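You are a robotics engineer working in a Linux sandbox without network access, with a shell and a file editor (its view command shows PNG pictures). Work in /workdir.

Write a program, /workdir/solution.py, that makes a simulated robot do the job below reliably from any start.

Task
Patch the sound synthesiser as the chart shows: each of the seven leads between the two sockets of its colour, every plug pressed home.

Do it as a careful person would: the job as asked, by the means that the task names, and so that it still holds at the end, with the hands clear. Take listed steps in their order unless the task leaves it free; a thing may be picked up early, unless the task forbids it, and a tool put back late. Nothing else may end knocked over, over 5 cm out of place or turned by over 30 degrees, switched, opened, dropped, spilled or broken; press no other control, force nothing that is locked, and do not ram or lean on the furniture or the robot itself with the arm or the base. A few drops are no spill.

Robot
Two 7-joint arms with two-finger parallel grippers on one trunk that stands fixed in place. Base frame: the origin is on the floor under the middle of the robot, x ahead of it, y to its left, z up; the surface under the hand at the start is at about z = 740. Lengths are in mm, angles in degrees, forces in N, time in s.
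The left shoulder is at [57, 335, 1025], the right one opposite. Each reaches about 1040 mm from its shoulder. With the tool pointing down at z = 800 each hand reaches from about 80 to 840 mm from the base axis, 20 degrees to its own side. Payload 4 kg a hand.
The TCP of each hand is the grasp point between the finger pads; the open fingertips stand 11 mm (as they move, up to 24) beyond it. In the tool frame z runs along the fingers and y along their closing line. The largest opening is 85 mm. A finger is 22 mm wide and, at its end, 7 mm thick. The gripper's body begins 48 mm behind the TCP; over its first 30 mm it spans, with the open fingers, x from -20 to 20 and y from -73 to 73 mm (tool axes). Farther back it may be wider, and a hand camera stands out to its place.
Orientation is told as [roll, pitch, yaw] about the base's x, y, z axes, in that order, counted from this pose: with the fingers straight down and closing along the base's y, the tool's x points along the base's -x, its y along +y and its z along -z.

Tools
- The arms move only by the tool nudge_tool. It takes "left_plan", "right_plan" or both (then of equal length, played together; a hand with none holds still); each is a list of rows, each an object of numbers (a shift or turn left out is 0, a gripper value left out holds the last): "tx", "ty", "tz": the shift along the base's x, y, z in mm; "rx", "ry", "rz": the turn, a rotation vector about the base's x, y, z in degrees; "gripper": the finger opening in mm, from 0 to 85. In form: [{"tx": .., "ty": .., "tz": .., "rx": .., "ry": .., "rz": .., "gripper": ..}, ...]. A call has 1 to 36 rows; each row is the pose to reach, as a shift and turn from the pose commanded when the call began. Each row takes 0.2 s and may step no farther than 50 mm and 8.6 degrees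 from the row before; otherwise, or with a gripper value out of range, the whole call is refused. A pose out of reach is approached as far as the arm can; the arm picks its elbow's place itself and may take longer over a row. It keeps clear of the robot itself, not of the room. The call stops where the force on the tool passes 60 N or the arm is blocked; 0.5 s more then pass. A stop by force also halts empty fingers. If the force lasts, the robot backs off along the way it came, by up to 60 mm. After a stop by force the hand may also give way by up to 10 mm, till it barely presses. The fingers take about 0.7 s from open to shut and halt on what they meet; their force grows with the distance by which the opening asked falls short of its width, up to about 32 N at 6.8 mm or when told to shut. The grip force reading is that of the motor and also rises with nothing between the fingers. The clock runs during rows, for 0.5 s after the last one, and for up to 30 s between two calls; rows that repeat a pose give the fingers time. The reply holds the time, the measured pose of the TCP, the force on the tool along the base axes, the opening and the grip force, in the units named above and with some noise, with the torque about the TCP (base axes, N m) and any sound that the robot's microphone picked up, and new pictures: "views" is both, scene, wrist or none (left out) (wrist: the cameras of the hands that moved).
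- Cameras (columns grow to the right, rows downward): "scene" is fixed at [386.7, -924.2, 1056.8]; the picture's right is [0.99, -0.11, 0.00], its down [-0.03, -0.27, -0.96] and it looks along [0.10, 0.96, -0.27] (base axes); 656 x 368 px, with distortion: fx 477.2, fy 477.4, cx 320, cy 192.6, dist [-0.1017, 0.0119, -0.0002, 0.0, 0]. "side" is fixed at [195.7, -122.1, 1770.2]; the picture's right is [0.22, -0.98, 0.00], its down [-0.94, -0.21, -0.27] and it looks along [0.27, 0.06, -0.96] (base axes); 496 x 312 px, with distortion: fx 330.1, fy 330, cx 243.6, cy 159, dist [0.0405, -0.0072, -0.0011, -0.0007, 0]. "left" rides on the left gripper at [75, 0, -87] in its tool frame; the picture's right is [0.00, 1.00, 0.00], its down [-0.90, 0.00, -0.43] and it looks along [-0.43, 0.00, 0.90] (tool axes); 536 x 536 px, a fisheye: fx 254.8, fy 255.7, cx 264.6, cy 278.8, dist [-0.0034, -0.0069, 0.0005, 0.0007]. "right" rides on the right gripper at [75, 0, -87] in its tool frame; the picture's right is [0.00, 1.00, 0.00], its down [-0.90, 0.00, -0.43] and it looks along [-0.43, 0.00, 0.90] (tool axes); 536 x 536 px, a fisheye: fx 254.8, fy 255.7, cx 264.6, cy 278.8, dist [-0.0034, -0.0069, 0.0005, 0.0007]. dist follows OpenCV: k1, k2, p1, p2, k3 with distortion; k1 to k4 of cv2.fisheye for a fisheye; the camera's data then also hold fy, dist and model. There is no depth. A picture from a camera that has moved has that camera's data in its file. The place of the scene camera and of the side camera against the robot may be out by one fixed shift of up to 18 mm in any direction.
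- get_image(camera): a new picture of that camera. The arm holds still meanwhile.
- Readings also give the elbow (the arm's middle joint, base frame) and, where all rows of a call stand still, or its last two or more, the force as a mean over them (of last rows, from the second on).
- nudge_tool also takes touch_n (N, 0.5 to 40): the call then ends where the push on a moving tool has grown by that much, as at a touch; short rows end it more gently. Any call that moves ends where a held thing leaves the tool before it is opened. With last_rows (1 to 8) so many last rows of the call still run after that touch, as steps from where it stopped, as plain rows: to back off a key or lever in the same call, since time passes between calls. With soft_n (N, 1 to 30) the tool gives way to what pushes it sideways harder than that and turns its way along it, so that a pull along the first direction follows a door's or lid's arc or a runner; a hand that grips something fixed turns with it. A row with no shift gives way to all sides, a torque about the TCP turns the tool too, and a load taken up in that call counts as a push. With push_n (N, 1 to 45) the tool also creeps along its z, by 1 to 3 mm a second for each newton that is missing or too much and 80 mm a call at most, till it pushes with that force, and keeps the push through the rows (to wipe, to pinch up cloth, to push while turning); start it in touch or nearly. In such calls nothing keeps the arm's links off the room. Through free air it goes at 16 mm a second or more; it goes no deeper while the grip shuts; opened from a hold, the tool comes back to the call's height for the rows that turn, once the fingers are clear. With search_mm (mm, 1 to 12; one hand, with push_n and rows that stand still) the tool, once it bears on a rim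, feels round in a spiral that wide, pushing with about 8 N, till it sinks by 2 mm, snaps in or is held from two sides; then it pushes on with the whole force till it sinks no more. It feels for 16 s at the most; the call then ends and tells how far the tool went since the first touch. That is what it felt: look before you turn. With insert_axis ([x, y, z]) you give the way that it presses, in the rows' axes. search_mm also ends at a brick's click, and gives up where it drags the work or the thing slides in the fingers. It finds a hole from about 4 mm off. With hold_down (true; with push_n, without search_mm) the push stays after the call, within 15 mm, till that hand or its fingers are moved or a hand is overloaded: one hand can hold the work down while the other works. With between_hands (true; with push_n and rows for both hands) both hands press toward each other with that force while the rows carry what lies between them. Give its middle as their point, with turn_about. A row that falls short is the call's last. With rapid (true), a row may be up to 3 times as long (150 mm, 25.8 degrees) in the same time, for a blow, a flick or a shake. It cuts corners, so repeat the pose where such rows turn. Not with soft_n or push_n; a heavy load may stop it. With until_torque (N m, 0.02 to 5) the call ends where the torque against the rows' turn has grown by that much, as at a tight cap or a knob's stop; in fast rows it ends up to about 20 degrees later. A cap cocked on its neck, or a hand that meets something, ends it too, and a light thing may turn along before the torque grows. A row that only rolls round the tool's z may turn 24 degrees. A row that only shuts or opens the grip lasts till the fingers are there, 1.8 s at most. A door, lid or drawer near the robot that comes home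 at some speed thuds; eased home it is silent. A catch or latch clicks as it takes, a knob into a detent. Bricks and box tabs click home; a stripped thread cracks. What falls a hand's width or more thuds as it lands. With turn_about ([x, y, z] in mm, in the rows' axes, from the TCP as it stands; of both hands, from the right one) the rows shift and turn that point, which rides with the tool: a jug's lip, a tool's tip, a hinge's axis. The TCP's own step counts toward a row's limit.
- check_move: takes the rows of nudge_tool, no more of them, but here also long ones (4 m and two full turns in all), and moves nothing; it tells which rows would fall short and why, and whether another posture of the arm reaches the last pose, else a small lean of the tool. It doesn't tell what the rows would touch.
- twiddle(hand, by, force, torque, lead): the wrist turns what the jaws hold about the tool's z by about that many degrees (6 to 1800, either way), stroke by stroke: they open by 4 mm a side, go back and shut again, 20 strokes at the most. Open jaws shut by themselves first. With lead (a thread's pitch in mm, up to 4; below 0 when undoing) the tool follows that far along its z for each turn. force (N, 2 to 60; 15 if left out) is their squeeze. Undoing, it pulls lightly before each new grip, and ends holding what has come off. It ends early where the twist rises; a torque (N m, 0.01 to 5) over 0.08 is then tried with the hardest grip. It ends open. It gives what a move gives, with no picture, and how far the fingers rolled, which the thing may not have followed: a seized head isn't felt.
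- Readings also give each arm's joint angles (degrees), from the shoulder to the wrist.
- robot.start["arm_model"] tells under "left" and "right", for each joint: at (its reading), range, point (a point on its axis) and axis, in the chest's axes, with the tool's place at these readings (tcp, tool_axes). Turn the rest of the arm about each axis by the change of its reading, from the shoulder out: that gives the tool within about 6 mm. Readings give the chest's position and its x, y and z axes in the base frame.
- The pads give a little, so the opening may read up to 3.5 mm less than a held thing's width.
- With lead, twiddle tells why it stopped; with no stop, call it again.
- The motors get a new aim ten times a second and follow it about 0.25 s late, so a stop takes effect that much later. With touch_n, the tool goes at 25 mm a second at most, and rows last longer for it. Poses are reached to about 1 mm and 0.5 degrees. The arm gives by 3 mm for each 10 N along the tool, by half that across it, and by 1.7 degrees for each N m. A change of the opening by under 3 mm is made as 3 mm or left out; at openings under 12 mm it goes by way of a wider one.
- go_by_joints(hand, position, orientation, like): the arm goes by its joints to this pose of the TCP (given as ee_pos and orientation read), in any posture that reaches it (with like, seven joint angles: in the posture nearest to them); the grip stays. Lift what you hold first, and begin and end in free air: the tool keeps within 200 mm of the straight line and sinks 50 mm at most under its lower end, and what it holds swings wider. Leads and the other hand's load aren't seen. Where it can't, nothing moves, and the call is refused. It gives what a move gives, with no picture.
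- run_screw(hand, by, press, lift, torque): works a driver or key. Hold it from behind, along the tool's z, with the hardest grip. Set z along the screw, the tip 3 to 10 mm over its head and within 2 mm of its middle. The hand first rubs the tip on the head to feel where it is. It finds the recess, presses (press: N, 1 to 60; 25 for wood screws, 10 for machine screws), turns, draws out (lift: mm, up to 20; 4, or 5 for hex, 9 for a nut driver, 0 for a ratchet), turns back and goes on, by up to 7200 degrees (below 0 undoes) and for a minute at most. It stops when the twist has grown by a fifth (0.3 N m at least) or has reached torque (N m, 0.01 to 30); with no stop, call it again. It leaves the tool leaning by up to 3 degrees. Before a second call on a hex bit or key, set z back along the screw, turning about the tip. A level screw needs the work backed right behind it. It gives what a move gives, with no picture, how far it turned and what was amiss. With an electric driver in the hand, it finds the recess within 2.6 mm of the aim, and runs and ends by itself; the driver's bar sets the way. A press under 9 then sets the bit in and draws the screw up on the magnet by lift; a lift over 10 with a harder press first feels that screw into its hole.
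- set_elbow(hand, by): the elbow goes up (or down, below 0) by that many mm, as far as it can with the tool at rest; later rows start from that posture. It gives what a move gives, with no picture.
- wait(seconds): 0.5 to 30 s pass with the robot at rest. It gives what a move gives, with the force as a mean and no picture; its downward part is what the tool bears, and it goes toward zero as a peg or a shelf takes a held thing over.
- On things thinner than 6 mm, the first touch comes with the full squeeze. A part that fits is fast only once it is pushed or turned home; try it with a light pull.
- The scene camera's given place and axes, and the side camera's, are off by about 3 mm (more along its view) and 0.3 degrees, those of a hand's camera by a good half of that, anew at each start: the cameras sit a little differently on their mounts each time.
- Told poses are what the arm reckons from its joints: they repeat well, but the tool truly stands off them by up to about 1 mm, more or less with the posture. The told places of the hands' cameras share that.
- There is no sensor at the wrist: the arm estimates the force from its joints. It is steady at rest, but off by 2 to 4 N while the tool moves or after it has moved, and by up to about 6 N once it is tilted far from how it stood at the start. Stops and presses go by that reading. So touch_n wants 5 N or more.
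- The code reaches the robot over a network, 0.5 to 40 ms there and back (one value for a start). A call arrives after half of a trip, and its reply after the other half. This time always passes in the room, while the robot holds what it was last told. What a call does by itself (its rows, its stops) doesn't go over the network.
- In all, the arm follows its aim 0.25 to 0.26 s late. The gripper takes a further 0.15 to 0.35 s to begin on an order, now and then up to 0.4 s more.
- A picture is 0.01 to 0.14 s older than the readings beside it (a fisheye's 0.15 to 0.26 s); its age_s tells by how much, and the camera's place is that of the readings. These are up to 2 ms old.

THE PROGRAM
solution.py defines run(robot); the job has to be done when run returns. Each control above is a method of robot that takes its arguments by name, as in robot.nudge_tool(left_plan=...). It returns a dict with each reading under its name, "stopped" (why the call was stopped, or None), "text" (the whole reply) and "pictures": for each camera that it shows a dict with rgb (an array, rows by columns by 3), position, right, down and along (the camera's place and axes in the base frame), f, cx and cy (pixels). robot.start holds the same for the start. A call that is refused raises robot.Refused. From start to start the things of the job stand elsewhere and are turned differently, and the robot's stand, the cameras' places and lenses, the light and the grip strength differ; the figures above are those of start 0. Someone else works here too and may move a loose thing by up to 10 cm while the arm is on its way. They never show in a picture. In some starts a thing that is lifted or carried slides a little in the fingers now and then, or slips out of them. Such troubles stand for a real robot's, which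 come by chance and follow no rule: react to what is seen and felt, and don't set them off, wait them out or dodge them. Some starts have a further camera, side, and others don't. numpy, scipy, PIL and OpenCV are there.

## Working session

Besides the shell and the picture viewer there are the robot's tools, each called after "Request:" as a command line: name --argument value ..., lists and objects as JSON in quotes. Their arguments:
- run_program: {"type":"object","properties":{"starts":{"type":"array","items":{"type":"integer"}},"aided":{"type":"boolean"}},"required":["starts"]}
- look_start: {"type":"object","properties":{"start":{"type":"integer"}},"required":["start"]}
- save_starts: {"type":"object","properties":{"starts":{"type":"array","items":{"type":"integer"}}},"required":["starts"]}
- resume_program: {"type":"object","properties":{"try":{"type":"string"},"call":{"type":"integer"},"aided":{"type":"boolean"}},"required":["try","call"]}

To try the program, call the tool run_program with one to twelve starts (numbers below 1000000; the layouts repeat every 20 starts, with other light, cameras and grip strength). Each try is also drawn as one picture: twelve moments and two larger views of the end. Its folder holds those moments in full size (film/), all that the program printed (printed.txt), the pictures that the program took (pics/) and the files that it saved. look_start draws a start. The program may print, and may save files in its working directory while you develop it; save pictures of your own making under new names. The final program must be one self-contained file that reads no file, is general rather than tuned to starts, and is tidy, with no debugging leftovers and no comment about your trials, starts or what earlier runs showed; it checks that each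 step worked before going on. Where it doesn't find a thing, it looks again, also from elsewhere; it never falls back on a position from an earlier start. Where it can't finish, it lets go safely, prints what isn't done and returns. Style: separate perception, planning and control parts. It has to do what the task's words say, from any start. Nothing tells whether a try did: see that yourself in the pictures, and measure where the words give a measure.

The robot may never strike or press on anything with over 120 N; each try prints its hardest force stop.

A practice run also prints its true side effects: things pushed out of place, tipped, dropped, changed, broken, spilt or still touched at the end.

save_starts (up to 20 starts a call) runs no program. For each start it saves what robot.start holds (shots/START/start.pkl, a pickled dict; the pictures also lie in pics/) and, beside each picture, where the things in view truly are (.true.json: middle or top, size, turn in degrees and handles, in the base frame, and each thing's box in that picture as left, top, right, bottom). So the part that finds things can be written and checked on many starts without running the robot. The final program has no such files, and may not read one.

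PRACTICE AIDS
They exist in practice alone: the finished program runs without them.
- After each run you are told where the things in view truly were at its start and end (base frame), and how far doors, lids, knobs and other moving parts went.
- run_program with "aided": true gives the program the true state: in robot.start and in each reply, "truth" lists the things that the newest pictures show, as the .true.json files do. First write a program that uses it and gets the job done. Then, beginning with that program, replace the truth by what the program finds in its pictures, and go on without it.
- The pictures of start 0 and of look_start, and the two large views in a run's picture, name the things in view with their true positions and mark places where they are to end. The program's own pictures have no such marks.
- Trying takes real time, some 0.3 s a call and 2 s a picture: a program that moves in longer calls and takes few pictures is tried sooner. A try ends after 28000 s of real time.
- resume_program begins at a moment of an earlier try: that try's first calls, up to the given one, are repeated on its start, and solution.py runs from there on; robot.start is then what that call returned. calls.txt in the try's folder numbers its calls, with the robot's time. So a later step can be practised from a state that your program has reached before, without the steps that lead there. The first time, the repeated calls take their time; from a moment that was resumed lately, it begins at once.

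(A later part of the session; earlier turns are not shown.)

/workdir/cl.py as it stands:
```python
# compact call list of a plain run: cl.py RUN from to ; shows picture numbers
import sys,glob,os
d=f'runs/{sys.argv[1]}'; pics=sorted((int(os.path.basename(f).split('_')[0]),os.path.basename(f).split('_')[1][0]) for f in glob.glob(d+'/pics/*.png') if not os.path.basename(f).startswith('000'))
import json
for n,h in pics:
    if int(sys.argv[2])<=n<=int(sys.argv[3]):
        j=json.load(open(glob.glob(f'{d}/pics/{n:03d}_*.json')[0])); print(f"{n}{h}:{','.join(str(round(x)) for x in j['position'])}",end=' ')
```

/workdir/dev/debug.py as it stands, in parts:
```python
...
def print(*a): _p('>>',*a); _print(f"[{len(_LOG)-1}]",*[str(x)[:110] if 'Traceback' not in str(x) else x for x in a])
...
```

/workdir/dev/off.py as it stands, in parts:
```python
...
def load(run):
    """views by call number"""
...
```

```bash
cd /workdir && cat src/e_plugs.py
```

```text
# ======================================================================================
# Perception: plugs
# ======================================================================================

LYING_MATCH, FALLEN_MATCH, GLIMPSE_MATCH, STRETCH_MATCH = 0.77, 0.66, 0.58, 0.35
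HANGING_MATCH, HELD_MATCH, SEATED_MATCH = 0.68, 0.45, 0.62
FLANKS = np.array([(behind, radius, side) for side in (-1.0, 1.0) for behind, radius in
                   [(t, BARREL_RADIUS) for t in (1.5, 6.0, 10.5, 15.0, 19.5, 23.5)] + [(29.0, 3.5), (33.0, 2.6)]])
RIM_ANGLES = np.radians([38.0, 58.0, 122.0, 142.0])
STEP_ANGLES = np.radians([28.0, 152.0])
OUTLINE_WEIGHTS = unit(np.r_[np.ones(len(FLANKS)), np.full(len(RIM_ANGLES), 1.5), np.ones(len(STEP_ANGLES))] ** 0.5) ** 2


class Silhouettes:
    """Plugs at many trial places (one a row), with the directions in which a view has their edges."""

    def __init__(self, view, shoulders, axes, blur):
        sight = shoulders - BARREL / 2 * axes - view.position
        reach = np.linalg.norm(sight, axis=1, keepdims=True)
        across = unit(np.cross(axes, sight))
        facing = np.where((axes * sight).sum(axis=1, keepdims=True) > 0, -1.0, 1.0)
        self.view, self.shoulders, self.axes, self.across = view, shoulders[:, None], axes[:, None], across[:, None]
        self.lengthwise = np.cross(sight / reach, across)[:, None]
        self.depthwise = (facing * np.cross(across, axes))[:, None]
        self.gap = (blur * reach / view.focal[0])[:, None]

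    def along(self, ahead, aside=0.0):
        """Points so far ahead of the shoulder, and so far beside the axis."""
        return self.shoulders + np.reshape(ahead, (-1, 1)) * self.axes + np.reshape(aside, (-1, 1)) * self.across

    def rim(self, angles, way):
        return BARREL_RADIUS * (np.cos(angles)[:, None] * self.across + way * np.sin(angles)[:, None] * self.depthwise)

    def astride(self, edges, outward):
        """The pixels just inside and just outside these edges."""
        return self.view.project(edges - self.gap * outward), self.view.project(edges + self.gap * outward)

    def contrast(self, inner, outer):
        return np.linalg.norm(pick(self.view.log, inner) - pick(self.view.log, outer), axis=-1)


def outline_match(view, colour, shoulders, axes, blur=1.2):
    """How well plugs at these places (one a row) match the picture; about 1 for a clear match."""
    plugs, like = Silhouettes(view, shoulders, axes, blur), likeness(view, colour)
    behind, radius, side = FLANKS.T
    edges = np.concatenate([plugs.along(-behind, radius * side),
                            plugs.shoulders + plugs.rim(RIM_ANGLES, 1.0),
                            plugs.along(0.5 - BARREL) + plugs.rim(STEP_ANGLES, -1.0)], axis=1)
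    outward = np.concatenate([side[:, None] * plugs.across,
                              np.repeat(plugs.lengthwise, len(RIM_ANGLES), axis=1),
                              unit(np.sign(np.cos(STEP_ANGLES))[:, None] * plugs.across - plugs.lengthwise)], axis=1)
    inner, outer = plugs.astride(edges, outward)
    outline = 0.45 * (pick(like, inner) - pick(like, outer)) + 0.3 * np.tanh(plugs.contrast(inner, outer) / 0.6)
    filled = view.sample(like, plugs.along([-3.0, -9.0, -15.0, -21.0, -28.0, -35.0]))
    pin = plugs.along([5.0, 8.0, 11.0])
    pin_shows = np.minimum(*[plugs.contrast(view.project(pin), view.project(pin + s * (PIN_RADIUS + 1.5 * plugs.gap) * plugs.across))
                             for s in (-1.0, 1.0)])
    beside_pin = view.sample(like, np.concatenate([pin + s * 4.0 * plugs.across for s in (-1.0, 1.0)], axis=1))
    return (outline @ OUTLINE_WEIGHTS + 0.3 * filled.mean(axis=1)
            + 0.08 * np.tanh(pin_shows / 0.4).mean(axis=1) - 0.15 * beside_pin.mean(axis=1))


def pin_match(view, shoulders, axes, blur):
    """Like outline_match, but for plugs near the camera, and by the edges of pin and shoulder alone."""
    plugs = Silhouettes(view, shoulders, axes, blur)

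    def edge(points, outward):
        contrast = plugs.contrast(*plugs.astride(points, outward))
        return (contrast / (contrast + 0.4)).mean(axis=1)

    def flanks(ahead, radius):
        return sum(edge(plugs.along(ahead, side * radius), side * plugs.across) for side in (-1.0, 1.0)) / 2

    present = (flanks([3.5, 6.0, 8.5, 11.0, 12.5], PIN_RADIUS) + 0.2 * flanks([-0.5, -2.0], BARREL_RADIUS)
               + 0.4 * edge(plugs.along(PIN, [-0.6, 0.6]), plugs.lengthwise)
               + 0.6 * edge(plugs.shoulders + plugs.rim(RIM_ANGLES, 1.0), plugs.lengthwise))
    stray = 0.8 * flanks([-5.0, -2.0, PIN + 2.5, PIN + 5.0], PIN_RADIUS) + 0.2 * flanks([4.0, 7.0], BARREL_RADIUS)
    return 0.65 * (present - stray)


def blobs(view, colour, points, size, count):
    """Indices into a grid of points where the colour is thickest, the thickest first."""
    like = view.sample(likeness(view, colour), points) * view.sees(points)
    thick = cv2.GaussianBlur(like, (0, 0), 0.6 * size) - cv2.GaussianBlur(like, (0, 0), 2.2 * size)
    peaks = np.argwhere((thick == ndimage.maximum_filter(thick, int(3 * size) | 1)) & (thick > 0.1))
    return [tuple(index) for index in peaks[np.argsort(-thick[tuple(peaks.T)])][:count]]


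def _lying(params, level):
    """Shoulders and axes of plugs that lie on a level, for rows of (x, y, yaw) of the barrel's middle."""
    yaw = np.radians(params[:, 2])
    axes = np.stack([np.cos(yaw), np.sin(yaw), np.zeros_like(yaw)], axis=1)
    middles = np.c_[params[:, :2], np.full(len(params), level + BARREL_RADIUS)]
    return middles + BARREL / 2 * axes, axes


def _lying_matches(view, colour, around, reach, level):
    """The best fit of a plug lying on a level to each patch of its colour near a point."""
    def match(params, blur=1.2):
        return outline_match(view, colour, *_lying(params, level), blur)

    step = 2.0
    grid = level_grid(around, reach, reach, step, level + BARREL_RADIUS)
    nudges = np.array([(along * heading(yaw)[0], along * heading(yaw)[1], yaw)
                       for yaw in range(0, 360, 12) for along in (-6, -3, 0, 3, 6, 9)], float)
    for index in blobs(view, colour, grid, BARREL_RADIUS / step, 14):
        trials = np.r_[grid[index][:2], 0.0] + nudges
        rough = match(trials, 2.0)
        fits = [climb(match, trials[half][np.argmax(rough[half])], [1.5, 1.5, 5.0], rounds=3)
                for half in (trials[:, 2] < 180, trials[:, 2] >= 180)]
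        best, score = max(fits, key=lambda fit: fit[1])
        shoulders, axes = _lying(best[None], level)
        yield Plug(shoulders[0], axes[0], score)


def lying_plugs(view, colour, around, reach, least=LYING_MATCH):
    """The plugs of a colour that lie on the table near a point, the clearer first."""
    def on_wood(plug):
        sideways = 12.0 * np.cross(Z, plug.axis)
        flanks = np.array([plug.at(behind) for behind in np.linspace(-10.0, 36.0, 12)])
        return woodenness(view, np.r_[flanks + sideways, flanks - sideways]) > 0.3

    matches = _lying_matches(view, colour, around, reach, TABLE_Z)
    return distinct([plug for plug in matches if plug.score > least and on_wood(plug)], 10.0)[:2]


def fallen_plugs(panel, view, colour, around, reach, least=FALLEN_MATCH):
    """The plugs of a colour that have fallen on the panel and lie in front of its knobs, the clearer first."""
    def on_panel(plug):
        x, y, _ = panel.local(plug.middle)
        return CASE_FRONT - 8.0 < x < ROW_PITCH + 8.0 and abs(y) < CASE_HALF_WIDTH

    matches = _lying_matches(view, colour, around, reach, panel.p[2])
    return distinct([plug for plug in matches if plug.score > least and on_panel(plug)], 10.0)[:2]


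def distinct(plugs, distance):
    """The plugs, the clearest first, without those that lie close to a clearer one."""
    kept = []
    for plug in sorted(plugs, key=lambda plug: -plug.score):
        if all(np.linalg.norm(plug.middle - better.middle) > distance for better in kept):
            kept.append(plug)
    return kept


def lying_stretches(view, colour, around, reach):
    """Stretches of a colour's cord; first those with bare table on both sides, a little way from a plug."""
    like = likeness(view, colour)
    grid = level_grid(around, reach, reach, 2.0, TABLE_Z + CORD_RADIUS).reshape(-1, 3)
    ways = np.array([heading(degrees) for degrees in range(0, 180, 10)])
    places = grid[(view.sample(like, grid) > 0.6) & view.sees(grid) & (woodenness(view, grid[:, None] + 9.0 * ways[::3]) > 0.4)]
    if not len(places):
        return []

    def pattern(alongs, asides):
        along, aside = np.array(list(itertools.product(alongs, asides))).T[..., None]
        blur = 3.0 * np.linalg.norm(places - view.position, axis=1)[:, None, None, None] / view.focal[0]
        return places[:, None, None] + along * ways[:, None] + (aside + np.sign(aside) * blur) * np.cross(Z, ways)[:, None]

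    beside = pattern(range(-15, 16, 5), [side * gap for side in (-1, 1) for gap in (1.8, 3, 4.5, 6, 8, 10, 12, 14, 16)])
    scores = view.sample(like, pattern(range(-12, 13, 3), [0])).mean(axis=-1) * (0.5 + 0.5 * woodenness(view, beside) ** 3)
    ends, found = [plug.middle for plug in lying_plugs(view, colour, around, reach + 60.0, 0.65)], []
    for place, way, score in zip(places, ways[scores.argmax(axis=1)], scores.max(axis=1)):
        onward = min((end - place for end in ends), key=np.linalg.norm, default=100.0 * way)
        axis, inset = way * np.copysign(1.0, way @ onward), min(np.linalg.norm(onward), 110.0)
        found.append(Plug(place + BARREL / 2 * axis, axis, score - 0.003 * abs(inset - 65.0), inset))
    return distinct([plug for plug in found if plug.score > STRETCH_MATCH and plug.inset > 45.0], 20.0)[:10]


def clutter_beside(view, colour, plug):
    """How much of other leads lies where the fingers would come down on a lying plug."""
    sideways = np.cross(Z, plug.axis)
    points = np.array([plug.at(behind) + side * offset * sideways - 3.0 * Z
                       for behind in np.arange(0.0, 27.0, 2.0) for side in (-1, 1) for offset in np.arange(10.0, 18.1, 2.0)])
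    others = np.max([view.sample(likeness(view, name), points) for name in TINTS if name != colour], axis=0)
    return float((others > 0.5).mean())


def cord_course(view, colour, plug):
    """Points a millimetre apart along the cord, from a lying plug to the lead's middle."""
    like, bends, ahead = likeness(view, colour), np.arange(-24.0, 25.0, 4.0), np.arange(2.0, 17.0, 2.0)
    course, way = [plug.at(BARREL + RELIEF) - (BARREL_RADIUS - CORD_RADIUS) * Z], bearing(-plug.axis)
    while len(course) < CORD_LENGTH / 2:
        ways = np.array([heading(way + bend) for bend in bends])
        best = np.argmax(view.sample(like, course[-1] + ahead[:, None] * ways[:, None]).mean(axis=1) - 0.003 * np.abs(bends))
        course.append(course[-1] + ways[best])
        way += 0.3 * bends[best]
    return np.array(course)


def first_crossing(view, colour, plug):
    """1 if the cord behind a lying plug lies on the first lead that it crosses, -1 if under it, 0 if it crosses none."""
    course = cord_course(view, colour, plug)
    sideways = np.cross(Z, unit(np.gradient(course, axis=0)))
    flanks = view.sample(view.log, np.array([course + 5.0 * sideways, course - 5.0 * sideways]))
    marked = np.linalg.norm(flanks - ndimage.median_filter(flanks, (1, 41, 1)), axis=2) > 0.3
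    on_table = woodenness(view, course[:, None] + 24.0 * np.array([heading(degrees) for degrees in range(0, 360, 10)])) > 0.5
    crossed = np.flatnonzero(ndimage.maximum_filter1d(marked, 27, axis=1).all(axis=0) & ndimage.minimum_filter1d(on_table, 27))
    if not len(crossed):
        return 0
    own = view.sample(likeness(view, colour), np.array([course - sideways, course, course + sideways])).max(axis=0)
    return 1 if own[crossed[0]:crossed[0] + 27].min() > 0.6 * np.median(own) else -1


def rated(view, colour, plugs):
    """A lead's lying plugs, their scores lowered where another lead would come along with them.

    A lead that is woven with another winds round it, unless it is lifted by the end that lies on top.
    """
    crossings = [0 if plug.inset else first_crossing(view, colour, plug) for plug in plugs]
    return [replace(plug, score=plug.score - 10.0 * clutter_beside(view, colour, plug) - 3.5 * (crossing < 0 < max(crossings)))
            for plug, crossing in zip(plugs, crossings)]


def _hanging(params):
    """Shoulders and axes of hanging plugs, for rows of the barrel's middle and two leans."""
    axes = unit(np.c_[np.tan(np.radians(params[:, 3:5])), -np.ones(len(params))])
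    return params[:, :3] + BARREL / 2 * axes, axes


def _fit_hanging(views, colour, start, doubt):
    def score(params, blur):
        return np.mean([outline_match(view, colour, *_hanging(params), blur) for view in views], axis=0) - doubt(params)

    leans = np.array([(0, 0, 0, a, b) for a in range(-45, 46, 9) for b in range(-45, 46, 9)], float)
    best = np.array(start, float)
    for _ in range(2):
        trials = np.vstack([best, best * [1, 1, 1, 0, 0] + leans])
        best, _ = climb(lambda params: score(params, 2.2), trials[np.argmax(score(trials, 2.2))], [3.0, 3.0, 3.0, 6.0, 6.0], rounds=2)
    best, value = climb(lambda params: score(params, 1.2), best, [1.0, 1.0, 1.0, 2.5, 2.5], rounds=3)
    shoulders, axes = _hanging(best[None])
    return Plug(shoulders[0], axes[0], value)


def hanging_plug(views, colour, spot, reach=60.0):
    """The plug that hangs within about that reach of a spot, as all these views have it; None if there is none.

    A single view tells little of the depth, so there the expected height counts for much.
    """
    alone = len(views) == 1

    def doubt(params):
        off = params[:, :3] - spot
        stray = (1e-4 * np.maximum(np.hypot(off[:, 0], off[:, 1]) - reach, 0.0) ** 2
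                 + 2e-4 * np.maximum(np.abs(off[:, 2]) - reach / 2, 0.0) ** 2)
        return stray + (1.0 if alone else 0.01) * (2e-5 * (params[:, 3:] ** 2).sum(axis=1) + 4e-4 * off[:, 2] ** 2)

    view, step = views[-1], 2.0
    sight = unit(spot - view.position)
    across = unit(np.cross(sight, Z))
    flat = level_grid((0.0, 0.0), reach + 60.0, reach + 30.0, step, 0.0)
    screen = spot + flat[..., :1] * across + flat[..., 1:2] * np.cross(across, sight)
    offsets = np.array([(depth, rise, lean) for depth in np.arange(-reach - 40.0, reach + 41.0, 4.0)
                        for rise in (-9, -6, -3, 0, 3, 6) for lean in range(-36, 37, 12)], float)
    starts = []
    for index in blobs(view, colour, screen, BARREL_RADIUS / step, 16):
        middles = screen[index] + offsets[:, :1] * unit(screen[index] - view.position) + offsets[:, 1:2] * Z
        trials = np.c_[middles, offsets[:, 2:] * across[:2]]
        trials = trials[doubt(trials) <= max(doubt(trials).min(), 0.25)]
        values = np.mean([outline_match(v, colour, *_hanging(trials), 2.0) for v in views], axis=0) - doubt(trials)
        starts.append((values.max(), trials[np.argmax(values)]))
    starts.sort(key=lambda start: -start[0])
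    best = max((_fit_hanging(views, colour, start, doubt) for _, start in starts[:3]), key=lambda plug: plug.score, default=None)
    return best if best and best.score > (GLIMPSE_MATCH if alone else HANGING_MATCH) else None


def swing(views, colour, plug):
    """How far a plug that hangs about there has moved between two pictures from one place."""
    shifts = np.array(list(itertools.product(np.arange(-12.0, 12.1, 1.0), np.arange(-6.0, 6.1, 1.0))))
    sight = unit(plug.middle - views[0].position)
    across = unit(np.cross(sight, Z))
    plane = np.array([across, np.cross(across, sight)])
    places = []
    for view in views:
        def score(params):
            return outline_match(view, colour, plug.shoulder + params @ plane, np.tile(plug.axis, (len(params), 1)))

        values = score(shifts)
        weights = np.exp((values - values.max()) / 0.03)
        places.append(weights @ shifts / weights.sum())
    return float(np.linalg.norm(places[0] - places[1]))


def held_plug(view, colour, guess):
    """A held plug's place in the tool's frame, as the hand's own camera has it.

    The pads keep the plug in the tool's middle plane, and the camera lies in that plane too:
    it tells how far the plug has slid, and by foreshortening how it has turned, but no depth.
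    """
    tool = view.tool

    def plugs(params):
        slant = np.radians(grip_slant(guess) + params[:, 1])
        axes = np.stack([np.sin(slant), np.zeros_like(slant), np.cos(slant)], axis=1)
        return guess.middle * [1.0, 0.0, 1.0] + (params[:, :1] + BARREL / 2) * axes + params[:, 2:] * Y, axes

    def match(params, blur):
        shoulders, axes = plugs(params)
        shoulders, axes = tool.world(shoulders), axes @ tool.R.T
        by_pin = pin_match(view, shoulders, axes, blur)
        if colour == "white":  # against the panel it has no colour of its own
            return by_pin
        return (by_pin + outline_match(view, colour, shoulders, axes, blur)) / 2

    def score(params, blur):
        return match(params, blur) - 0.015 * np.abs(params[:, 0]) - (params[:, 1:] ** 2) @ [0.004, 0.01]

    trials = np.array(list(itertools.product(range(-12, 13), range(-12, 13, 4), [0])), float)
    best, _ = climb(lambda params: score(params, 1.2), trials[np.argmax(score(trials, 1.8))], [0.8, 2.0, 0.4])
    shoulders, axes = plugs(best[None])
    return Plug(shoulders[0], axes[0], float(match(best[None], 1.2)[0]))


def grip_slant(plug):
    """The angle from the tool's z to a held plug's pin, towards the camera."""
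    return float(np.degrees(np.arctan2(plug.axis[0], plug.axis[2])))


def cord_near(view, mouth):
    """How much of the panel about a socket, in square mm, is hidden by coloured cords."""
    way = unit((mouth - view.position) * [1.0, 1.0, 0.0])
    patch = level_grid((6.0, 0.0), 15.0, 8.0, 1.0, 0.0)
    points = mouth + patch[..., :1] * way + patch[..., 1:2] * np.cross(Z, way)
    like = np.max([view.sample(likeness(view, colour), points) for colour in TINTS if colour != "white"], axis=0)
    return float((like > 0.6).sum())


def _height_by_ring(view, mouth):
    """How high a white plug stands, by how much of its socket's dark ring shows in front of it."""
    sight = mouth - view.position
    way = unit(sight * [1.0, 1.0, 0.0])
    grey = view.rgb.mean(axis=2)
    steps = np.arange(-BARREL_RADIUS, BARREL_RADIUS, 0.25)
    strip = mouth + steps[:, None, None] * way + np.arange(-2.0, 2.1)[:, None] * np.cross(Z, way)
    around = np.median(view.sample(grey, mouth + 10.0 * np.array([heading(degrees) for degrees in range(0, 360, 20)])))
    dark = np.clip((0.58 - view.sample(grey, strip).mean(axis=1) / around) / 0.12, 0.0, 1.0)
    return float(min(0.25 * dark.sum() / np.tan(np.radians(angle_between(sight, -Z))), 6.0))


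def standing_plug(view, colour, panel, socket):
    """How far a plug's shoulder stands above its socket; None if no plug is to be seen there."""
    mouth = panel.world(socket_place(socket))
    if not view.sees(mouth):
        return None
    if colour == "white":
        return _height_by_ring(view, mouth)
    rows = np.array(list(itertools.product(np.arange(-1.0, 13.0, 0.5), (-3, 0, 3), (-3, 0, 3))), float)
    axes = unit(np.c_[np.tan(np.radians(rows[:, 1:])), -np.ones(len(rows))])
    values = outline_match(view, colour, mouth - rows[:, :1] * axes, axes)
    return float(rows[np.argmax(values), 0]) if values.max() > SEATED_MATCH else None
```

```bash
cd /workdir && cat src/a_head.py src/g_control.py; cat dev/mkres.py dev/drop.py dev/four.py
```

```text
"""Patch a desktop synthesiser as its chart shows.

One hand lifts a lead from above by a plug. The other takes the plug that hangs from it in a grip
that suits a socket, the first hand takes its own plug afresh in the same way, and each hand then
presses its plug into the socket that the chart names. Lengths are in mm, angles in degrees.

Parts: geometry, perception, planning, control, and the job itself.
"""
import contextlib
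import itertools
from dataclasses import dataclass, field, replace

import cv2
import numpy as np
from scipy import ndimage, optimize
from scipy.spatial.transform import Rotation

# ======================================================================================
# Geometry
# ======================================================================================

X, Y, Z = np.eye(3)
TOOL_DOWN = np.diag([-1.0, 1.0, -1.0])
HANDS = ("left", "right")
SIDE = {"left": 1.0, "right": -1.0}
OTHER = {"left": "right", "right": "left"}

TABLE_Z = 740.0
PANEL_HEIGHT = 45.0
COLUMN_PITCH, ROW_PITCH = 54.0, 34.0
SOCKETS = [(c, r) for c, rows in enumerate((2, 3, 3, 3, 3, 1)) for r in range(rows)]
CASE_FRONT, CASE_BACK, CASE_HALF_WIDTH = -62.0, 100.0, 175.0

PIN, BARREL, RELIEF = 14.0, 26.0, 8.0
PIN_RADIUS, BARREL_RADIUS = 1.75, 5.5
CORD_LENGTH, CORD_RADIUS = 300.0, 1.6

FINGER_TIP, FINGER_HALF_WIDTH = 24.0, 11.0
CAMERA_IN_TOOL = np.array([75.0, 0.0, -87.0])


def unit(v):
    v = np.asarray(v, float)
    return v / np.maximum(np.linalg.norm(v, axis=-1, keepdims=True), 1e-9)


def turn(axis, degrees):
    return Rotation.from_rotvec(unit(axis) * np.radians(degrees)).as_matrix()


def heading(degrees):
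    return np.array([np.cos(np.radians(degrees)), np.sin(np.radians(degrees)), 0.0])


def bearing(v):
    return float(np.degrees(np.arctan2(v[1], v[0])))


def angle_between(a, b):
    return float(np.degrees(np.arccos(np.clip(unit(a) @ unit(b), -1.0, 1.0))))


def attitude(yaw, pitch):
    """Tool axes: pitch below 0 points the fingers along the yaw, with the camera underneath."""
    return turn(Z, yaw) @ turn(Y, pitch) @ TOOL_DOWN


@dataclass
class Pose:
    p: np.ndarray
    R: np.ndarray

    def world(self, local):
        return self.p + np.asarray(local, float) @ self.R.T

    def local(self, world):
        return (np.asarray(world, float) - self.p) @ self.R

    def shifted(self, by):
        return Pose(self.p + np.asarray(by, float), self.R)

    def backed(self, distance):
        return self.shifted(-distance * self.R[:, 2])

    def blend(self, other, share):
        spin = Rotation.from_matrix(other.R @ self.R.T).as_rotvec()
        return Pose(self.p + share * (other.p - self.p),
                    Rotation.from_rotvec(share * spin).as_matrix() @ self.R)

    def gap(self, other):
        """Distance and angle to another pose."""
        return (float(np.linalg.norm(other.p - self.p)),
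                float(np.degrees(Rotation.from_matrix(other.R @ self.R.T).magnitude())))


def placing(local, world, R):
    """The tool pose with axes R that puts a point of the tool on a point of the room."""
    return Pose(np.asarray(world, float) - R @ np.asarray(local, float), R)


def socket_place(socket):
    """A socket (column, row) in the panel's frame: x towards the knobs, y to the left."""
    return np.array([ROW_PITCH * (1 - socket[1]), COLUMN_PITCH * (2.5 - socket[0]), 0.0])


@dataclass
class Plug:
    """A plug by its shoulder (where the pin leaves the barrel) and the way its pin points.

    With an inset it stands for a stretch of the cord, that far in from the real plug.
    """
    shoulder: np.ndarray
    axis: np.ndarray
    score: float = 0.0
    inset: float = 0.0

    def at(self, behind):
        return self.shoulder - behind * self.axis

    @property
    def tip(self):
        return self.at(-PIN)

    @property
    def middle(self):
        return self.at(BARREL / 2)

    def seen_from(self, pose):
        return Plug(pose.local(self.shoulder), self.axis @ pose.R, self.score, self.inset)


# ======================================================================================
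# Control
# ======================================================================================

ROW_MM, ROW_DEGREES, MOST_ROWS = 46.0, 8.0, 34
ARM_GIVE, WIGGLE = 0.45, 1.2


class Setback(Exception):
    """A step didn't work; the job takes stock and goes on from there."""


class Missed(Setback):
    """The fingers shut where a plug should have been, and there was none."""


def shift_row(shift):
    return dict(zip(("tx", "ty", "tz"), map(float, shift)))


class Arms:
    """Both arms with their grippers and cameras."""

    def __init__(self, robot):
        self.robot, self.state = robot, robot.start
        self.mounts = dict.fromkeys(HANDS, CAMERA_IN_TOOL)
        self.snaps = self.pops = 0  # how often a plug was heard to go home, and to come out

    def _note(self, reply):
        self.state = reply
        self.snaps += str(reply.get("heard")).count("snap")
        self.pops += str(reply.get("heard")).count("pop")
        return reply

    @property
    def latched(self):
        return self.snaps - self.pops

    def pose(self, hand):
        turned = Rotation.from_euler("xyz", self.state[hand + "_orientation"], degrees=True).as_matrix()
        return Pose(np.array(self.state[hand + "_ee_pos"], float), turned @ TOOL_DOWN)

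    def poses(self):
        return {hand: self.pose(hand) for hand in HANDS}

    def joints(self, hand):
        return np.radians(self.state[hand + "_joint angles"])

    def width(self, hand):
        return float(self.state[hand + "_width"])

    def lift_force(self, hand):
        return float(self.state[hand + "_contact_force"][2])

    def view(self, hand, picture):
        return View(picture, self.pose(hand), self.width(hand), self.mounts[hand])

    def look(self, hand):
        return self.view(hand, self.robot.get_image(camera=hand)["pictures"][hand])

    def wait(self, seconds):
        self._note(self.robot.wait(seconds=seconds))

    def _nudge(self, plans, **options):
        try:
            return self._note(self.robot.nudge_tool(**{hand + "_plan": rows for hand, rows in plans.items()}, **options))
        except self.robot.Refused as refusal:
            raise Setback(f"a move was refused: {refusal}") from refusal

    def _rows(self, hand, poses, opening):
        start, rows = self.pose(hand), []
        for pose in poses:
            spin = Rotation.from_matrix(pose.R @ start.R.T).as_rotvec(degrees=True)
            rows.append({**shift_row(pose.p - start.p), **dict(zip(("rx", "ry", "rz"), map(float, spin)))})
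            if opening is not None:
                rows[-1]["gripper"] = opening
        return rows

    def steps(self, legs, step=ROW_MM):
        """The poses of the moving hands, row by row."""
        now = {hand: self.pose(hand) for hand in HANDS if any(hand in leg for leg in legs)}
        steps = []
        for leg in legs:
            goal, size = {**now, **leg}, 0.0
            for hand in now:
                way = [between(hand, now[hand], goal[hand], share) for share in np.linspace(0.0, 1.0, 5)]
                distance, angle = np.max([a.gap(b) for a, b in zip(way, way[1:])], axis=0)
                size = max(size, 4 * distance / step, 4 * angle / ROW_DEGREES)
            count = int(np.ceil(size - 1e-6))
            steps += [{hand: between(hand, now[hand], goal[hand], (k + 1) / count) for hand in now} for k in range(count)]
            now = goal
        return steps or [now]

    def _follow(self, steps, openings=None, **options):
        return self._nudge({hand: self._rows(hand, [poses[hand] for poses in steps], (openings or {}).get(hand))
                            for hand in steps[0]}, **options)

    def _retrace(self, way):
        """Take the hands back to the start of a way that they have followed in part."""
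        def distance(k):
            return sum(np.dot(self.pose(hand).gap(pose), (1.0, 5.0)) for hand, pose in way[k].items())

        self._follow(self.steps(way[min(range(len(way)), key=distance)::-1])[:MOST_ROWS])

    def move(self, legs, openings=None, step=ROW_MM, rest=0, touch=None, gently=False):
        """Take the hands through the legs' poses. Gives whether a touch ended the move."""
        steps = self.steps(legs, step)
        if gently:
            steps = eased([{hand: self.pose(hand) for hand in steps[0]}] + steps)
        steps += steps[-1:] * rest
        while steps:
            starts = {hand: self.pose(hand) for hand in steps[0]}
            batch = list(itertools.takewhile(lambda poses: all(starts[hand].gap(pose)[1] < 165.0 for hand, pose in poses.items()),
                                             steps[:MOST_ROWS]))
            steps = steps[len(batch):]
            stopped = self._follow(batch, openings, **({} if touch is None else {"touch_n": touch}))["stopped"]
            if stopped and touch is not None:
                return True
            if stopped:
                raise Setback(stopped)
            for hand, pose in batch[-1].items():
                distance, angle = self.pose(hand).gap(pose)
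                if touch is None and (distance > 20.0 or angle > 5.0):
                    self._retrace([starts] + batch)
                    raise Setback(f"the {hand} hand fell short by {distance:.0f} mm and {angle:.0f} degrees")
        return False

    def take_posture(self, hand, joints):
        """Bring the arm into another posture for the pose that it has, if there is a way to it."""
        with contextlib.suppress(self.robot.Refused):
            self._note(self.robot.go_by_joints(hand=hand, position=self.state[hand + "_ee_pos"],
                                               orientation=self.state[hand + "_orientation"], like=np.degrees(joints).tolist()))

    def settle(self, hand, pose, tolerance=0.5):
        """Bring a hand to a nearby pose as closely as the arm allows."""
        for _ in range(3):
            self.move([{hand: pose}], step=12.0)
            if np.linalg.norm((self.pose(hand).p - pose.p)[:2]) < tolerance:
                break

    def grip(self, hand, opening):
        self._nudge({hand: [{"gripper": opening}]})
        return self.width(hand)

    def _push(self, hand, rows, force, way, **options):
        """Push along a way, then take the load off again. Gives the pose reached."""
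        self._nudge({hand: rows}, push_n=force, insert_axis=way.tolist(), **options)
        reached = self.pose(hand)
        if self.lift_force(hand) > 6.0:
            self._nudge({hand: [shift_row(-ARM_GIVE * self.lift_force(hand) * way)]})
        return reached

    def press(self, hand, force, way):
        """Push while circling a little, which frees a pin that binds in its socket."""
        return self._push(hand, [shift_row(WIGGLE * heading(60.0 * k) * (2 < k < 9)) for k in range(10)], force, way)

    def feel_round(self, hand, force, width):
        """Push down and search in a spiral for a hole."""
        return self._push(hand, [{}] * 3, force, -Z, search_mm=width)
# mkres.py RUN call [leads]  -> dev/res.py
exec(open('/workdir/dev/sets.py').read())
import base64
run,call=sys.argv[1],int(sys.argv[2]); leads=int(sys.argv[3]) if len(sys.argv)>3 else 7
log,view=load(run); st=log[0][2]; f=f'/workdir/runs/{run}/states.pkl'
if os.path.exists(f): S=pickle.load(open(f,'rb'))[call]
else:
    L=LAY[str(int(run.split('start')[1])%20)]; P=panel_pose(*L['panel']); C=chart_pose(*L['chart']); seated={}; grips={}; 
    PATCH={'red': [(0, 0), (1, 0)], 'yellow': [(1, 1), (2, 0)], 'orange': [(2, 1), (3, 0)], 'blue': [(0, 1), (3, 1)], 'purple': [(3, 2), (4, 0)], 'green': [(1, 2), (4, 1)], 'white': [(4, 2), (5, 0)]}
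    for l in open(f'/workdir/runs/{run}/trace.txt'):
        if int(re.match(r'\[(\d+)',l)[1])>call: break
        if (m:=re.search(r'standing_plug (\w+) (\(.*?\))',l)): seated[ast.literal_eval(m[2])]=m[1]
        if (m:=re.search(r'close_on (\w+) .*?(\[.*?\]) (\d+)',l)): a=np.radians(float(m[3])); grips.pop(m[1],0); grips[m[1]]=('Plug',vec(m[2]),np.array([np.sin(a),0,np.cos(a)]),1.)
        if (m:=re.search(r'(pick_up|plug_in|hand_over) (\w+)',l)): c=m[2]
    o=[x[2] for x in log[:call+1] if 'left_width' in x[2]][-1]; grips={h:g for h,g in grips.items() if o[h+'_width']<14}
    dec=lambda p:{**p,'rgb':cv2.imdecode(p['rgb'],1) if np.ndim(p['rgb'])<3 else p['rgb']}
    M={h:camera_mount([View(dec(st['pictures'][h]),tpose(st,h),st[h+'_width'])]) for h in HANDS}
    S=dict(job=dict(patch=PATCH,colour=c,grips=grips),room=dict(panel=('Pose',P.p,P.R),chart=('Pose',C.p,C.R),seated=seated),arms=dict(mounts=M,snaps=len(seated),pops=0))
    print(seated,grips.keys(),c)
S['start']={**[x[2] for x in log[:call+1] if 'left_width' in x[2]][-1],'arm_model':st['arm_model'],'chest position':st['chest position'],'pictures':{}}
S['start'].pop('truth',0)
open('/workdir/dev/res.py','w').write(f'''
import base64 as _b
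_R=_pk.loads(_b.b64decode({base64.b64encode(pickle.dumps(S))!r}))
def _rich(x):
    if isinstance(x,tuple) and x and isinstance(x[0],str) and x[0] in('Pose','Plug'): return globals()[x[0]](*x[1:])
    if isinstance(x,dict): return {{k:_rich(v) for k,v in x.items()}}
    if isinstance(x,list): return [_rich(v) for v in x]
    return x
_pi=_Proxy.__init__
def _pinit(s,r):
    _pi(s,r); s.start=_S['o']=_R['start']
_Proxy.__init__=_pinit
def _do(s):
    _S['job']=s
    s.__dict__.update(_rich(_R['job'])); s.room.__dict__.update(_rich(_R['room'])); s.arms.__dict__.update(_R['arms']); _S['sn']=s.arms.snaps
    if 'heard' not in _R['job']: s.heard=set(s.room.seated)
    for c in [c for c in patch_order(s.patch) if not s.patched(c)][:{leads}]: s.patch_lead(c)
    s.inspect(); s.patch_all()
Job.do=_do
''')
open('/workdir/dev/res_mounts.pkl','wb').write(pickle.dumps(S['arms']['mounts']))

# dev: let leads fall out of the hand
_pr=Job.present; _DROP={}
def _present(s,holder):
    n=_DROP[s.colour]=_DROP.get(s.colour,0)+1; r=_pr(s,holder)
    if (s.colour,n) in (('blue',1),('white',1)):
        _p('DROP',s.colour); s.arms.grip(holder,18.0); s.arms.grip(holder,0.0); raise Setback('dropped on purpose')
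    return r
Job.present=_present
def _do(s):
    s.find_synthesiser(); s.study_chart(); s.survey(list(s.patch),lying_plugs)
    for c in ('blue','white'): s.patch_lead(c)
Job.do=_do
_S['most']=16; _S['tmax']=750

# dev: only the first four leads
def _do(s):
    s.find_synthesiser(); s.study_chart(); s.survey(list(s.patch),lying_plugs)
    for c in ('red','yellow','orange','blue'): s.patch_lead(c)
Job.do=_do
_S['most']=8; _S['tmax']=650
```

```bash
cd /workdir && cat src/c_panel.py | head -60; ls runs | tail -20; ls runs/028_start55 | head; sed -n '255,268p' runs/028_start55/calls.txt | cut -c1-160
```

```text
# ======================================================================================
# Perception: the panel
# ======================================================================================

PANEL_MATCH = 0.6


def _panel_marks():
    """Dark points of the panel's print, each with two light points beside it."""
    dark, beside = [], []
    for socket in SOCKETS:
        for degrees in range(0, 360, 30):
            way = heading(degrees)
            dark.append(socket_place(socket) + 4.7 * way)
            beside.append([socket_place(socket) + 7.3 * way] * 2)
    for y in COLUMN_PITCH * np.arange(-2, 3):
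        for x in np.arange(-52.0, 60.0, 6.0):
            dark.append([x, y, 0.0])
            beside.append([[x, y - 2.4, 0.0], [x, y + 2.4, 0.0]])
    return np.array(dark), np.array(beside)


PANEL_DARK, PANEL_BESIDE = _panel_marks()


def panel_pose(x, y, z, yaw):
    return Pose(np.array([x, y, z], float), turn(Z, yaw))


def _panel_template(step):
    """The panel's dark print as seen from above, with a margin."""
    grid = level_grid((0.0, 0.0), 66.0, 168.0, 0.5, 0.0)
    dark = np.zeros(grid.shape[:2], np.float32)
    for socket in SOCKETS:
        dark[np.linalg.norm(grid - socket_place(socket), axis=-1) < 6.0] = 1.0
    for y in COLUMN_PITCH * np.arange(-2, 3):
        dark[(np.abs(grid[..., 1] - y) < 1.0) & (grid[..., 0] > -60.0)] = 1.0
    for column in range(6):
        knob = socket_place((column, 1)) + 64.0 * X
        dark[np.linalg.norm(grid - knob, axis=-1) < 9.0] = 1.0
    dark[(np.abs(grid[..., 1]) > 161.0) | ((grid[..., 0] < -58.5) & (grid[..., 0] > -62.0))] = 1.0
    size = (int(168.0 / step) * 2 + 1, int(66.0 / step) * 2 + 1)
    return _band(-cv2.resize(dark, size, interpolation=cv2.INTER_AREA), step)


def _band(image, step):
    return cv2.GaussianBlur(image, (0, 0), 2.2 / step) - cv2.GaussianBlur(image, (0, 0), 8.0 / step)


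def search_panel(view, around, reach, yaws):
    """Likely poses of the panel within reach of a point, the best match first."""
    step = 2.0
    template = _panel_template(step)
    grid = level_grid((0.0, 0.0), reach + 66.0, reach + 168.0, step, 0.0)
    found = []
    for yaw in yaws:
        frame = panel_pose(around[0], around[1], TABLE_Z + PANEL_HEIGHT, yaw)
        points = frame.world(grid)
        seen = cv2.erode(view.sees(points).astype(np.uint8), np.ones((5, 5), np.uint8))
026_start13
026_start18
026_start3
026_start9
027_start10
027_start11
027_start14
027_start15
028_start40
028_start47
028_start50
028_start52
028_start54
028_start55
028_start56
028_start57
029_start35
029_start52
029_start54
029_start55
calls.txt
film
film.png
pics
printed.txt
solution.py
255 363.8 s nudge_tool
256 364.5 s nudge_tool
257 366.9 s nudge_tool
258 369.4 s nudge_tool
259 370.1 s nudge_tool
260 371.7 s nudge_tool
261 372.8 s nudge_tool
262 372.8 s get_image
263 375.9 s nudge_tool
264 375.9 s get_image
265 378.3 s nudge_tool
266 378.4 s get_image
267 378.4 s get_image
268 381.3 s nudge_tool
```

```bash
cd /workdir && ls shots | tr '\n' ' ' && python3 - <<'E'
import json,glob
f=sorted(glob.glob('shots/*/pics/*side.true.json')+glob.glob('shots/*/pics/*scene.true.json'))[0]
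d=json.load(open(f))
items=d if isinstance(d,list) else d.get('things',d)
for t in (items if isinstance(items,list) else items.items()):
    s=json.dumps(t)
    if 'plug' not in s[:60] and 'socket' not in s[:60]: print(s[:260])
E
diff <(cat src/*.py) <(cat src_028/*.py) | grep -c '^[<>]'; cat dev/debug.py | head -80
```

```text
0 1 10 11 12 13 14 15 16 17 18 19 2 3 4 5 6 7 8 9 {"name": "red patch lead", "centre": [713.0, 309.0, 742.0], "corners": [[670.0, 239.0, 745.0], [710.0, 227.0, 745.0], [750.0, 363.0, 742.0], [716.0, 371.0, 742.0]], "top_z": 745.0, "box": [379, 169, 400, 181]}
{"name": "yellow patch lead", "centre": [485.0, -284.0, 742.0], "corners": [[420.0, -235.0, 745.0], [513.0, -344.0, 742.0], [538.0, -318.0, 742.0], [453.0, -209.0, 745.0]], "top_z": 745.0, "box": [292, 253, 378, 294]}
{"name": "green patch lead", "centre": [504.0, 291.0, 742.0], "corners": [[448.0, 232.0, 745.0], [485.0, 212.0, 745.0], [548.0, 337.0, 742.0], [514.0, 353.0, 742.0]], "top_z": 745.0, "box": [296, 173, 330, 186]}
{"name": "blue patch lead", "centre": [586.0, -404.0, 742.0], "corners": [[549.0, -453.0, 742.0], [587.0, -465.0, 742.0], [630.0, -335.0, 745.0], [590.0, -322.0, 745.0]], "top_z": 745.0, "box": [402, 280, 451, 342]}
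{"name": "orange patch lead", "centre": [368.0, -31.0, 742.0], "corners": [[331.0, -85.0, 741.0], [366.0, -94.0, 742.0], [416.0, 35.0, 745.0], [377.0, 51.0, 745.0]], "top_z": 745.0, "box": [239, 207, 285, 235]}
{"name": "purple patch lead", "centre": [587.0, 324.0, 742.0], "corners": [[547.0, 253.0, 745.0], [588.0, 243.0, 745.0], [617.0, 383.0, 742.0], [582.0, 387.0, 742.0]], "top_z": 745.0, "box": [333, 169, 355, 179]}
120


# ---- development only ----
import pickle as _pk, functools as _ft, traceback as _tb
np.set_printoptions(precision=1,suppress=True,linewidth=200)
_LOG=[]; _S={}
class _Proxy:
    def __init__(s,r): s.r=r; s.start=r.start; s.Refused=r.Refused; _LOG.append(('start',{},r.start)); _S['o']=r.start
    def __getattr__(s,n):
        f=getattr(s.r,n)
        def g(**k):
            o=f(**k); _LOG.append((n,k,o))
            if 'truth' in o: _S['truth']=o['truth']
            if 'left_ee_pos' in o:
                _S['o']=o
                if o.get('heard') or (o['stopped'] and 'as much as was asked' not in o['stopped']): _p('  !',o.get('heard'),(o['stopped'] or '')[:150])
            return o
        return g
_TF=[]
def _p(*a): _TF.append(' '.join(map(str,(f"[{len(_LOG)-1}|{_S['o']['time']:.0f}]",)+a)))
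_print=print
def print(*a): _p('>>',*a); _print(f"[{len(_LOG)-1}]",*[str(x)[:110] if 'Traceback' not in str(x) else x for x in a])
def _tr(colour,pt):
    t=[x for x in _S.get('truth',[]) if x['name']==colour+' plug']
    if not t: return ''
    x=min(t,key=lambda x:np.linalg.norm(np.array(x['centre'])-pt)); return f"err {pt-np.array(x['centre'])} tilt {x['tilt']}/{x['yaw']:.0f}"
def _wrapfn(name,show):
    f=globals()[name]
    def g(*a,**k):
        r=f(*a,**k); _p('  ',name,show(r,*a,**k)); return r
    globals()[name]=g
_wrapfn('hanging_plug',lambda r,views,c,spot,*a:r and f"{len(views)} {r.score:.2f} off {r.middle-spot} tilt {angle_between(r.axis,-Z):.0f} "+_tr(c,r.at(10)))
_wrapfn('lying_stretches',lambda r,*a:' '.join(f'{p.middle} {p.score:.2f} {p.inset:.0f}' for p in r[:2]))
_wrapfn('swing',lambda r,*a:f"{r:.1f}")
_wrapfn('held_plug',lambda r,own,c,g:f"{r.score:.2f} {g.shoulder} {grip_slant(g):.1f} -> {r.shoulder} {grip_slant(r):.1f} "+_tr(c,own.tool.world(r.at(10))))
_wrapfn("standing_plug",lambda r,v,c,p,s:f"{c} {s} h {r and round(r,1)}")
def _landed(r,g,c,f):
    j=_S['job']; h=[h for h in j.grips if j.grips[h] is g][0]; t=j.arms.pose(h)
    return f"landed {(_S['mouth'][2]-t.world(g.tip)[2]):.1f} [{f:.1f}] "+_tr(j.colour,t.world(g.at(10)))
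_wrapfn('moved_along_sight',_landed)
def _wrapm(cls,name,show=None):
    f=getattr(cls,name)
    def g(s,*a,**k):
        if cls is Job: _S['job']=s
        if not show: _p(name,s.colour,*[x for x in a if isinstance(x,(str,tuple))])
        r=f(s,*a,**k)
        if show: _p('  ',name,show(s,r,*a,**k))
        return r
    setattr(cls,name,g)
_wrapfn('air_grasps',lambda r,reach,plug,holder:f"gap {hand_gap(r[0],holder):.0f} rpy {Rotation.from_matrix(r[0].R@TOOL_DOWN.T).as_euler('xyz',degrees=True).round()}")
_wrapfn('cord_near',lambda r,*a:r)
for _n in 'survey pick_up hand_over put_down plug_in unplug inspect press_afresh sweep pull_out bring_to_spot'.split(): _wrapm(Job,_n)
_wrapm(Job,'close_on',lambda s,r,h,p:f"{h} w {s.arms.width(h)} f {s.arms.state[h+'_grasp_force']} {s.grips[h].shoulder} {grip_slant(s.grips[h]):.0f} at {p.middle}")
def _aim(s,r,h,so): _S['mouth']=r; return f"{r-s.room.socket(so)}"
_wrapm(Job,'aim',_aim)
def _ent(s,r,h,so,yaw):
    t=s.arms.pose(h); _S['level']=upright(s.grips[h],_S['mouth']+PIN*Z,yaw); d=(t.p-_S['level'].p)@turn(Z,yaw); return f"True fwd/left/z {d} F {s.arms.state[h+'_contact_force']} "+_tr(s.colour,t.world(s.grips[h].at(10)))
_wrapm(Job,'enter',_ent)
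for _n in ('press','feel_round'): _wrapm(Arms,_n,lambda s,r,h,f,search=None:f"{f} {r.p-_S.get('level',r).p} {s.snaps>_S.get('sn',0)}"+str(_S.update(sn=s.snaps) or ''))
_wrapm(Arms,'take_posture',lambda s,r,h,j:f"{h} {np.degrees(s.joints(h)).round().astype(int)}")
_ns=Job.next_step
_STATES={}
def _plain(x):
    if isinstance(x,Pose): return ('Pose',x.p,x.R)
    if isinstance(x,Plug): return ('Plug',x.shoulder,x.axis,x.score,x.inset)
    if isinstance(x,dict): return {k:_plain(v) for k,v in x.items()}
    if isinstance(x,list): return [_plain(v) for v in x]
    return set(x) if isinstance(x,set) else x
def _next(s):
    _STATES[len(_LOG)-1]=_plain(dict(job={k:v for k,v in s.__dict__.items() if k not in('arms','room','reaches')},room=s.room.__dict__,arms=dict(mounts=s.arms.mounts,snaps=s.arms.snaps,pops=s.arms.pops)))
    if sum('>>' in x for x in _TF)>=_S.get('most',14) or _S['o']['time']>_S.get('tmax',1400): raise RuntimeError('dev abort')
    _ns(s)
Job.next_step=_next
_run=run
def run(robot):
    try: _run(_Proxy(robot))
    except RuntimeError as e: print(str(e))
    except Exception: print(_tb.format_exc())
    finally:
        for n,k,o in _LOG:
```

Request:
save_starts --starts '[55]'

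```text
shots/55: start.pkl, pics/000_scene.true.json, pics/000_right.true.json, pics/000_left.true.json, pics/000_side.true.json
```

```bash
cd /workdir && python3 - <<'E'
import json,glob
seen=set()
for f in sorted(glob.glob('shots/55/pics/*.true.json')):
    d=json.load(open(f))
    items=d if isinstance(d,list) else d.get('things',d)
    for t in items:
        n=t['name']
        if n in seen or 'lead' in n or 'plug' in n: continue
        seen.add(n); print(json.dumps(t)[:240])
E
sed -n '80,100p' dev/debug.py; cat runs/028_start55/printed.txt | head -20; python3 cl.py 028_start55 250 275 | cut -c1-150
```

```text
        for n,k,o in _LOG:
            for p in o.get('pictures',{}).values(): p['rgb']=cv2.imencode('.png',np.asarray(p['rgb']))[1]
        open('trace.txt','w').write('\n'.join(_TF)+'\n')
        _pk.dump(_STATES,open('states.pkl','wb'))
        _pk.dump(_LOG,open('log.pkl','wb'))
_wrapfn('rated',lambda r,*a:' '.join(f'{p.middle} {p.score:.2f}' for p in r[:2]))
purple lead: the lead isn't where it was
purple lead: the lead isn't where it was
purple lead: no part of the lead lies within reach
purple lead: no part of the lead lies within reach
purple lead: the lead isn't where it was
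purple lead: no part of the lead lies within reach
purple lead: no part of the lead lies within reach
purple lead: no part of the lead lies within reach
purple lead: no part of the lead lies within reach
purple lead: no part of the lead lies within reach
purple lead: the lead isn't where it was
purple lead: no part of the lead lies within reach
purple lead: no part of the lead lies within reach
purple lead: the lead isn't where it was
purple lead: no part of the lead lies within reach
purple lead: no part of the lead lies within reach
purple lead: the plug isn't where it was
purple lead: the plug isn't where it was
purple lead: no part of the lead lies within reach
purple lead: no part of the lead lies within reach
250l:292,-75,985 252l:292,-75,985 254l:292,-75,985 257l:366,-72,923 263r:372,-14,1008 265r:372,-14,1008 267r:274,87,982 269r:274,87,983 272r:439,41,91
```

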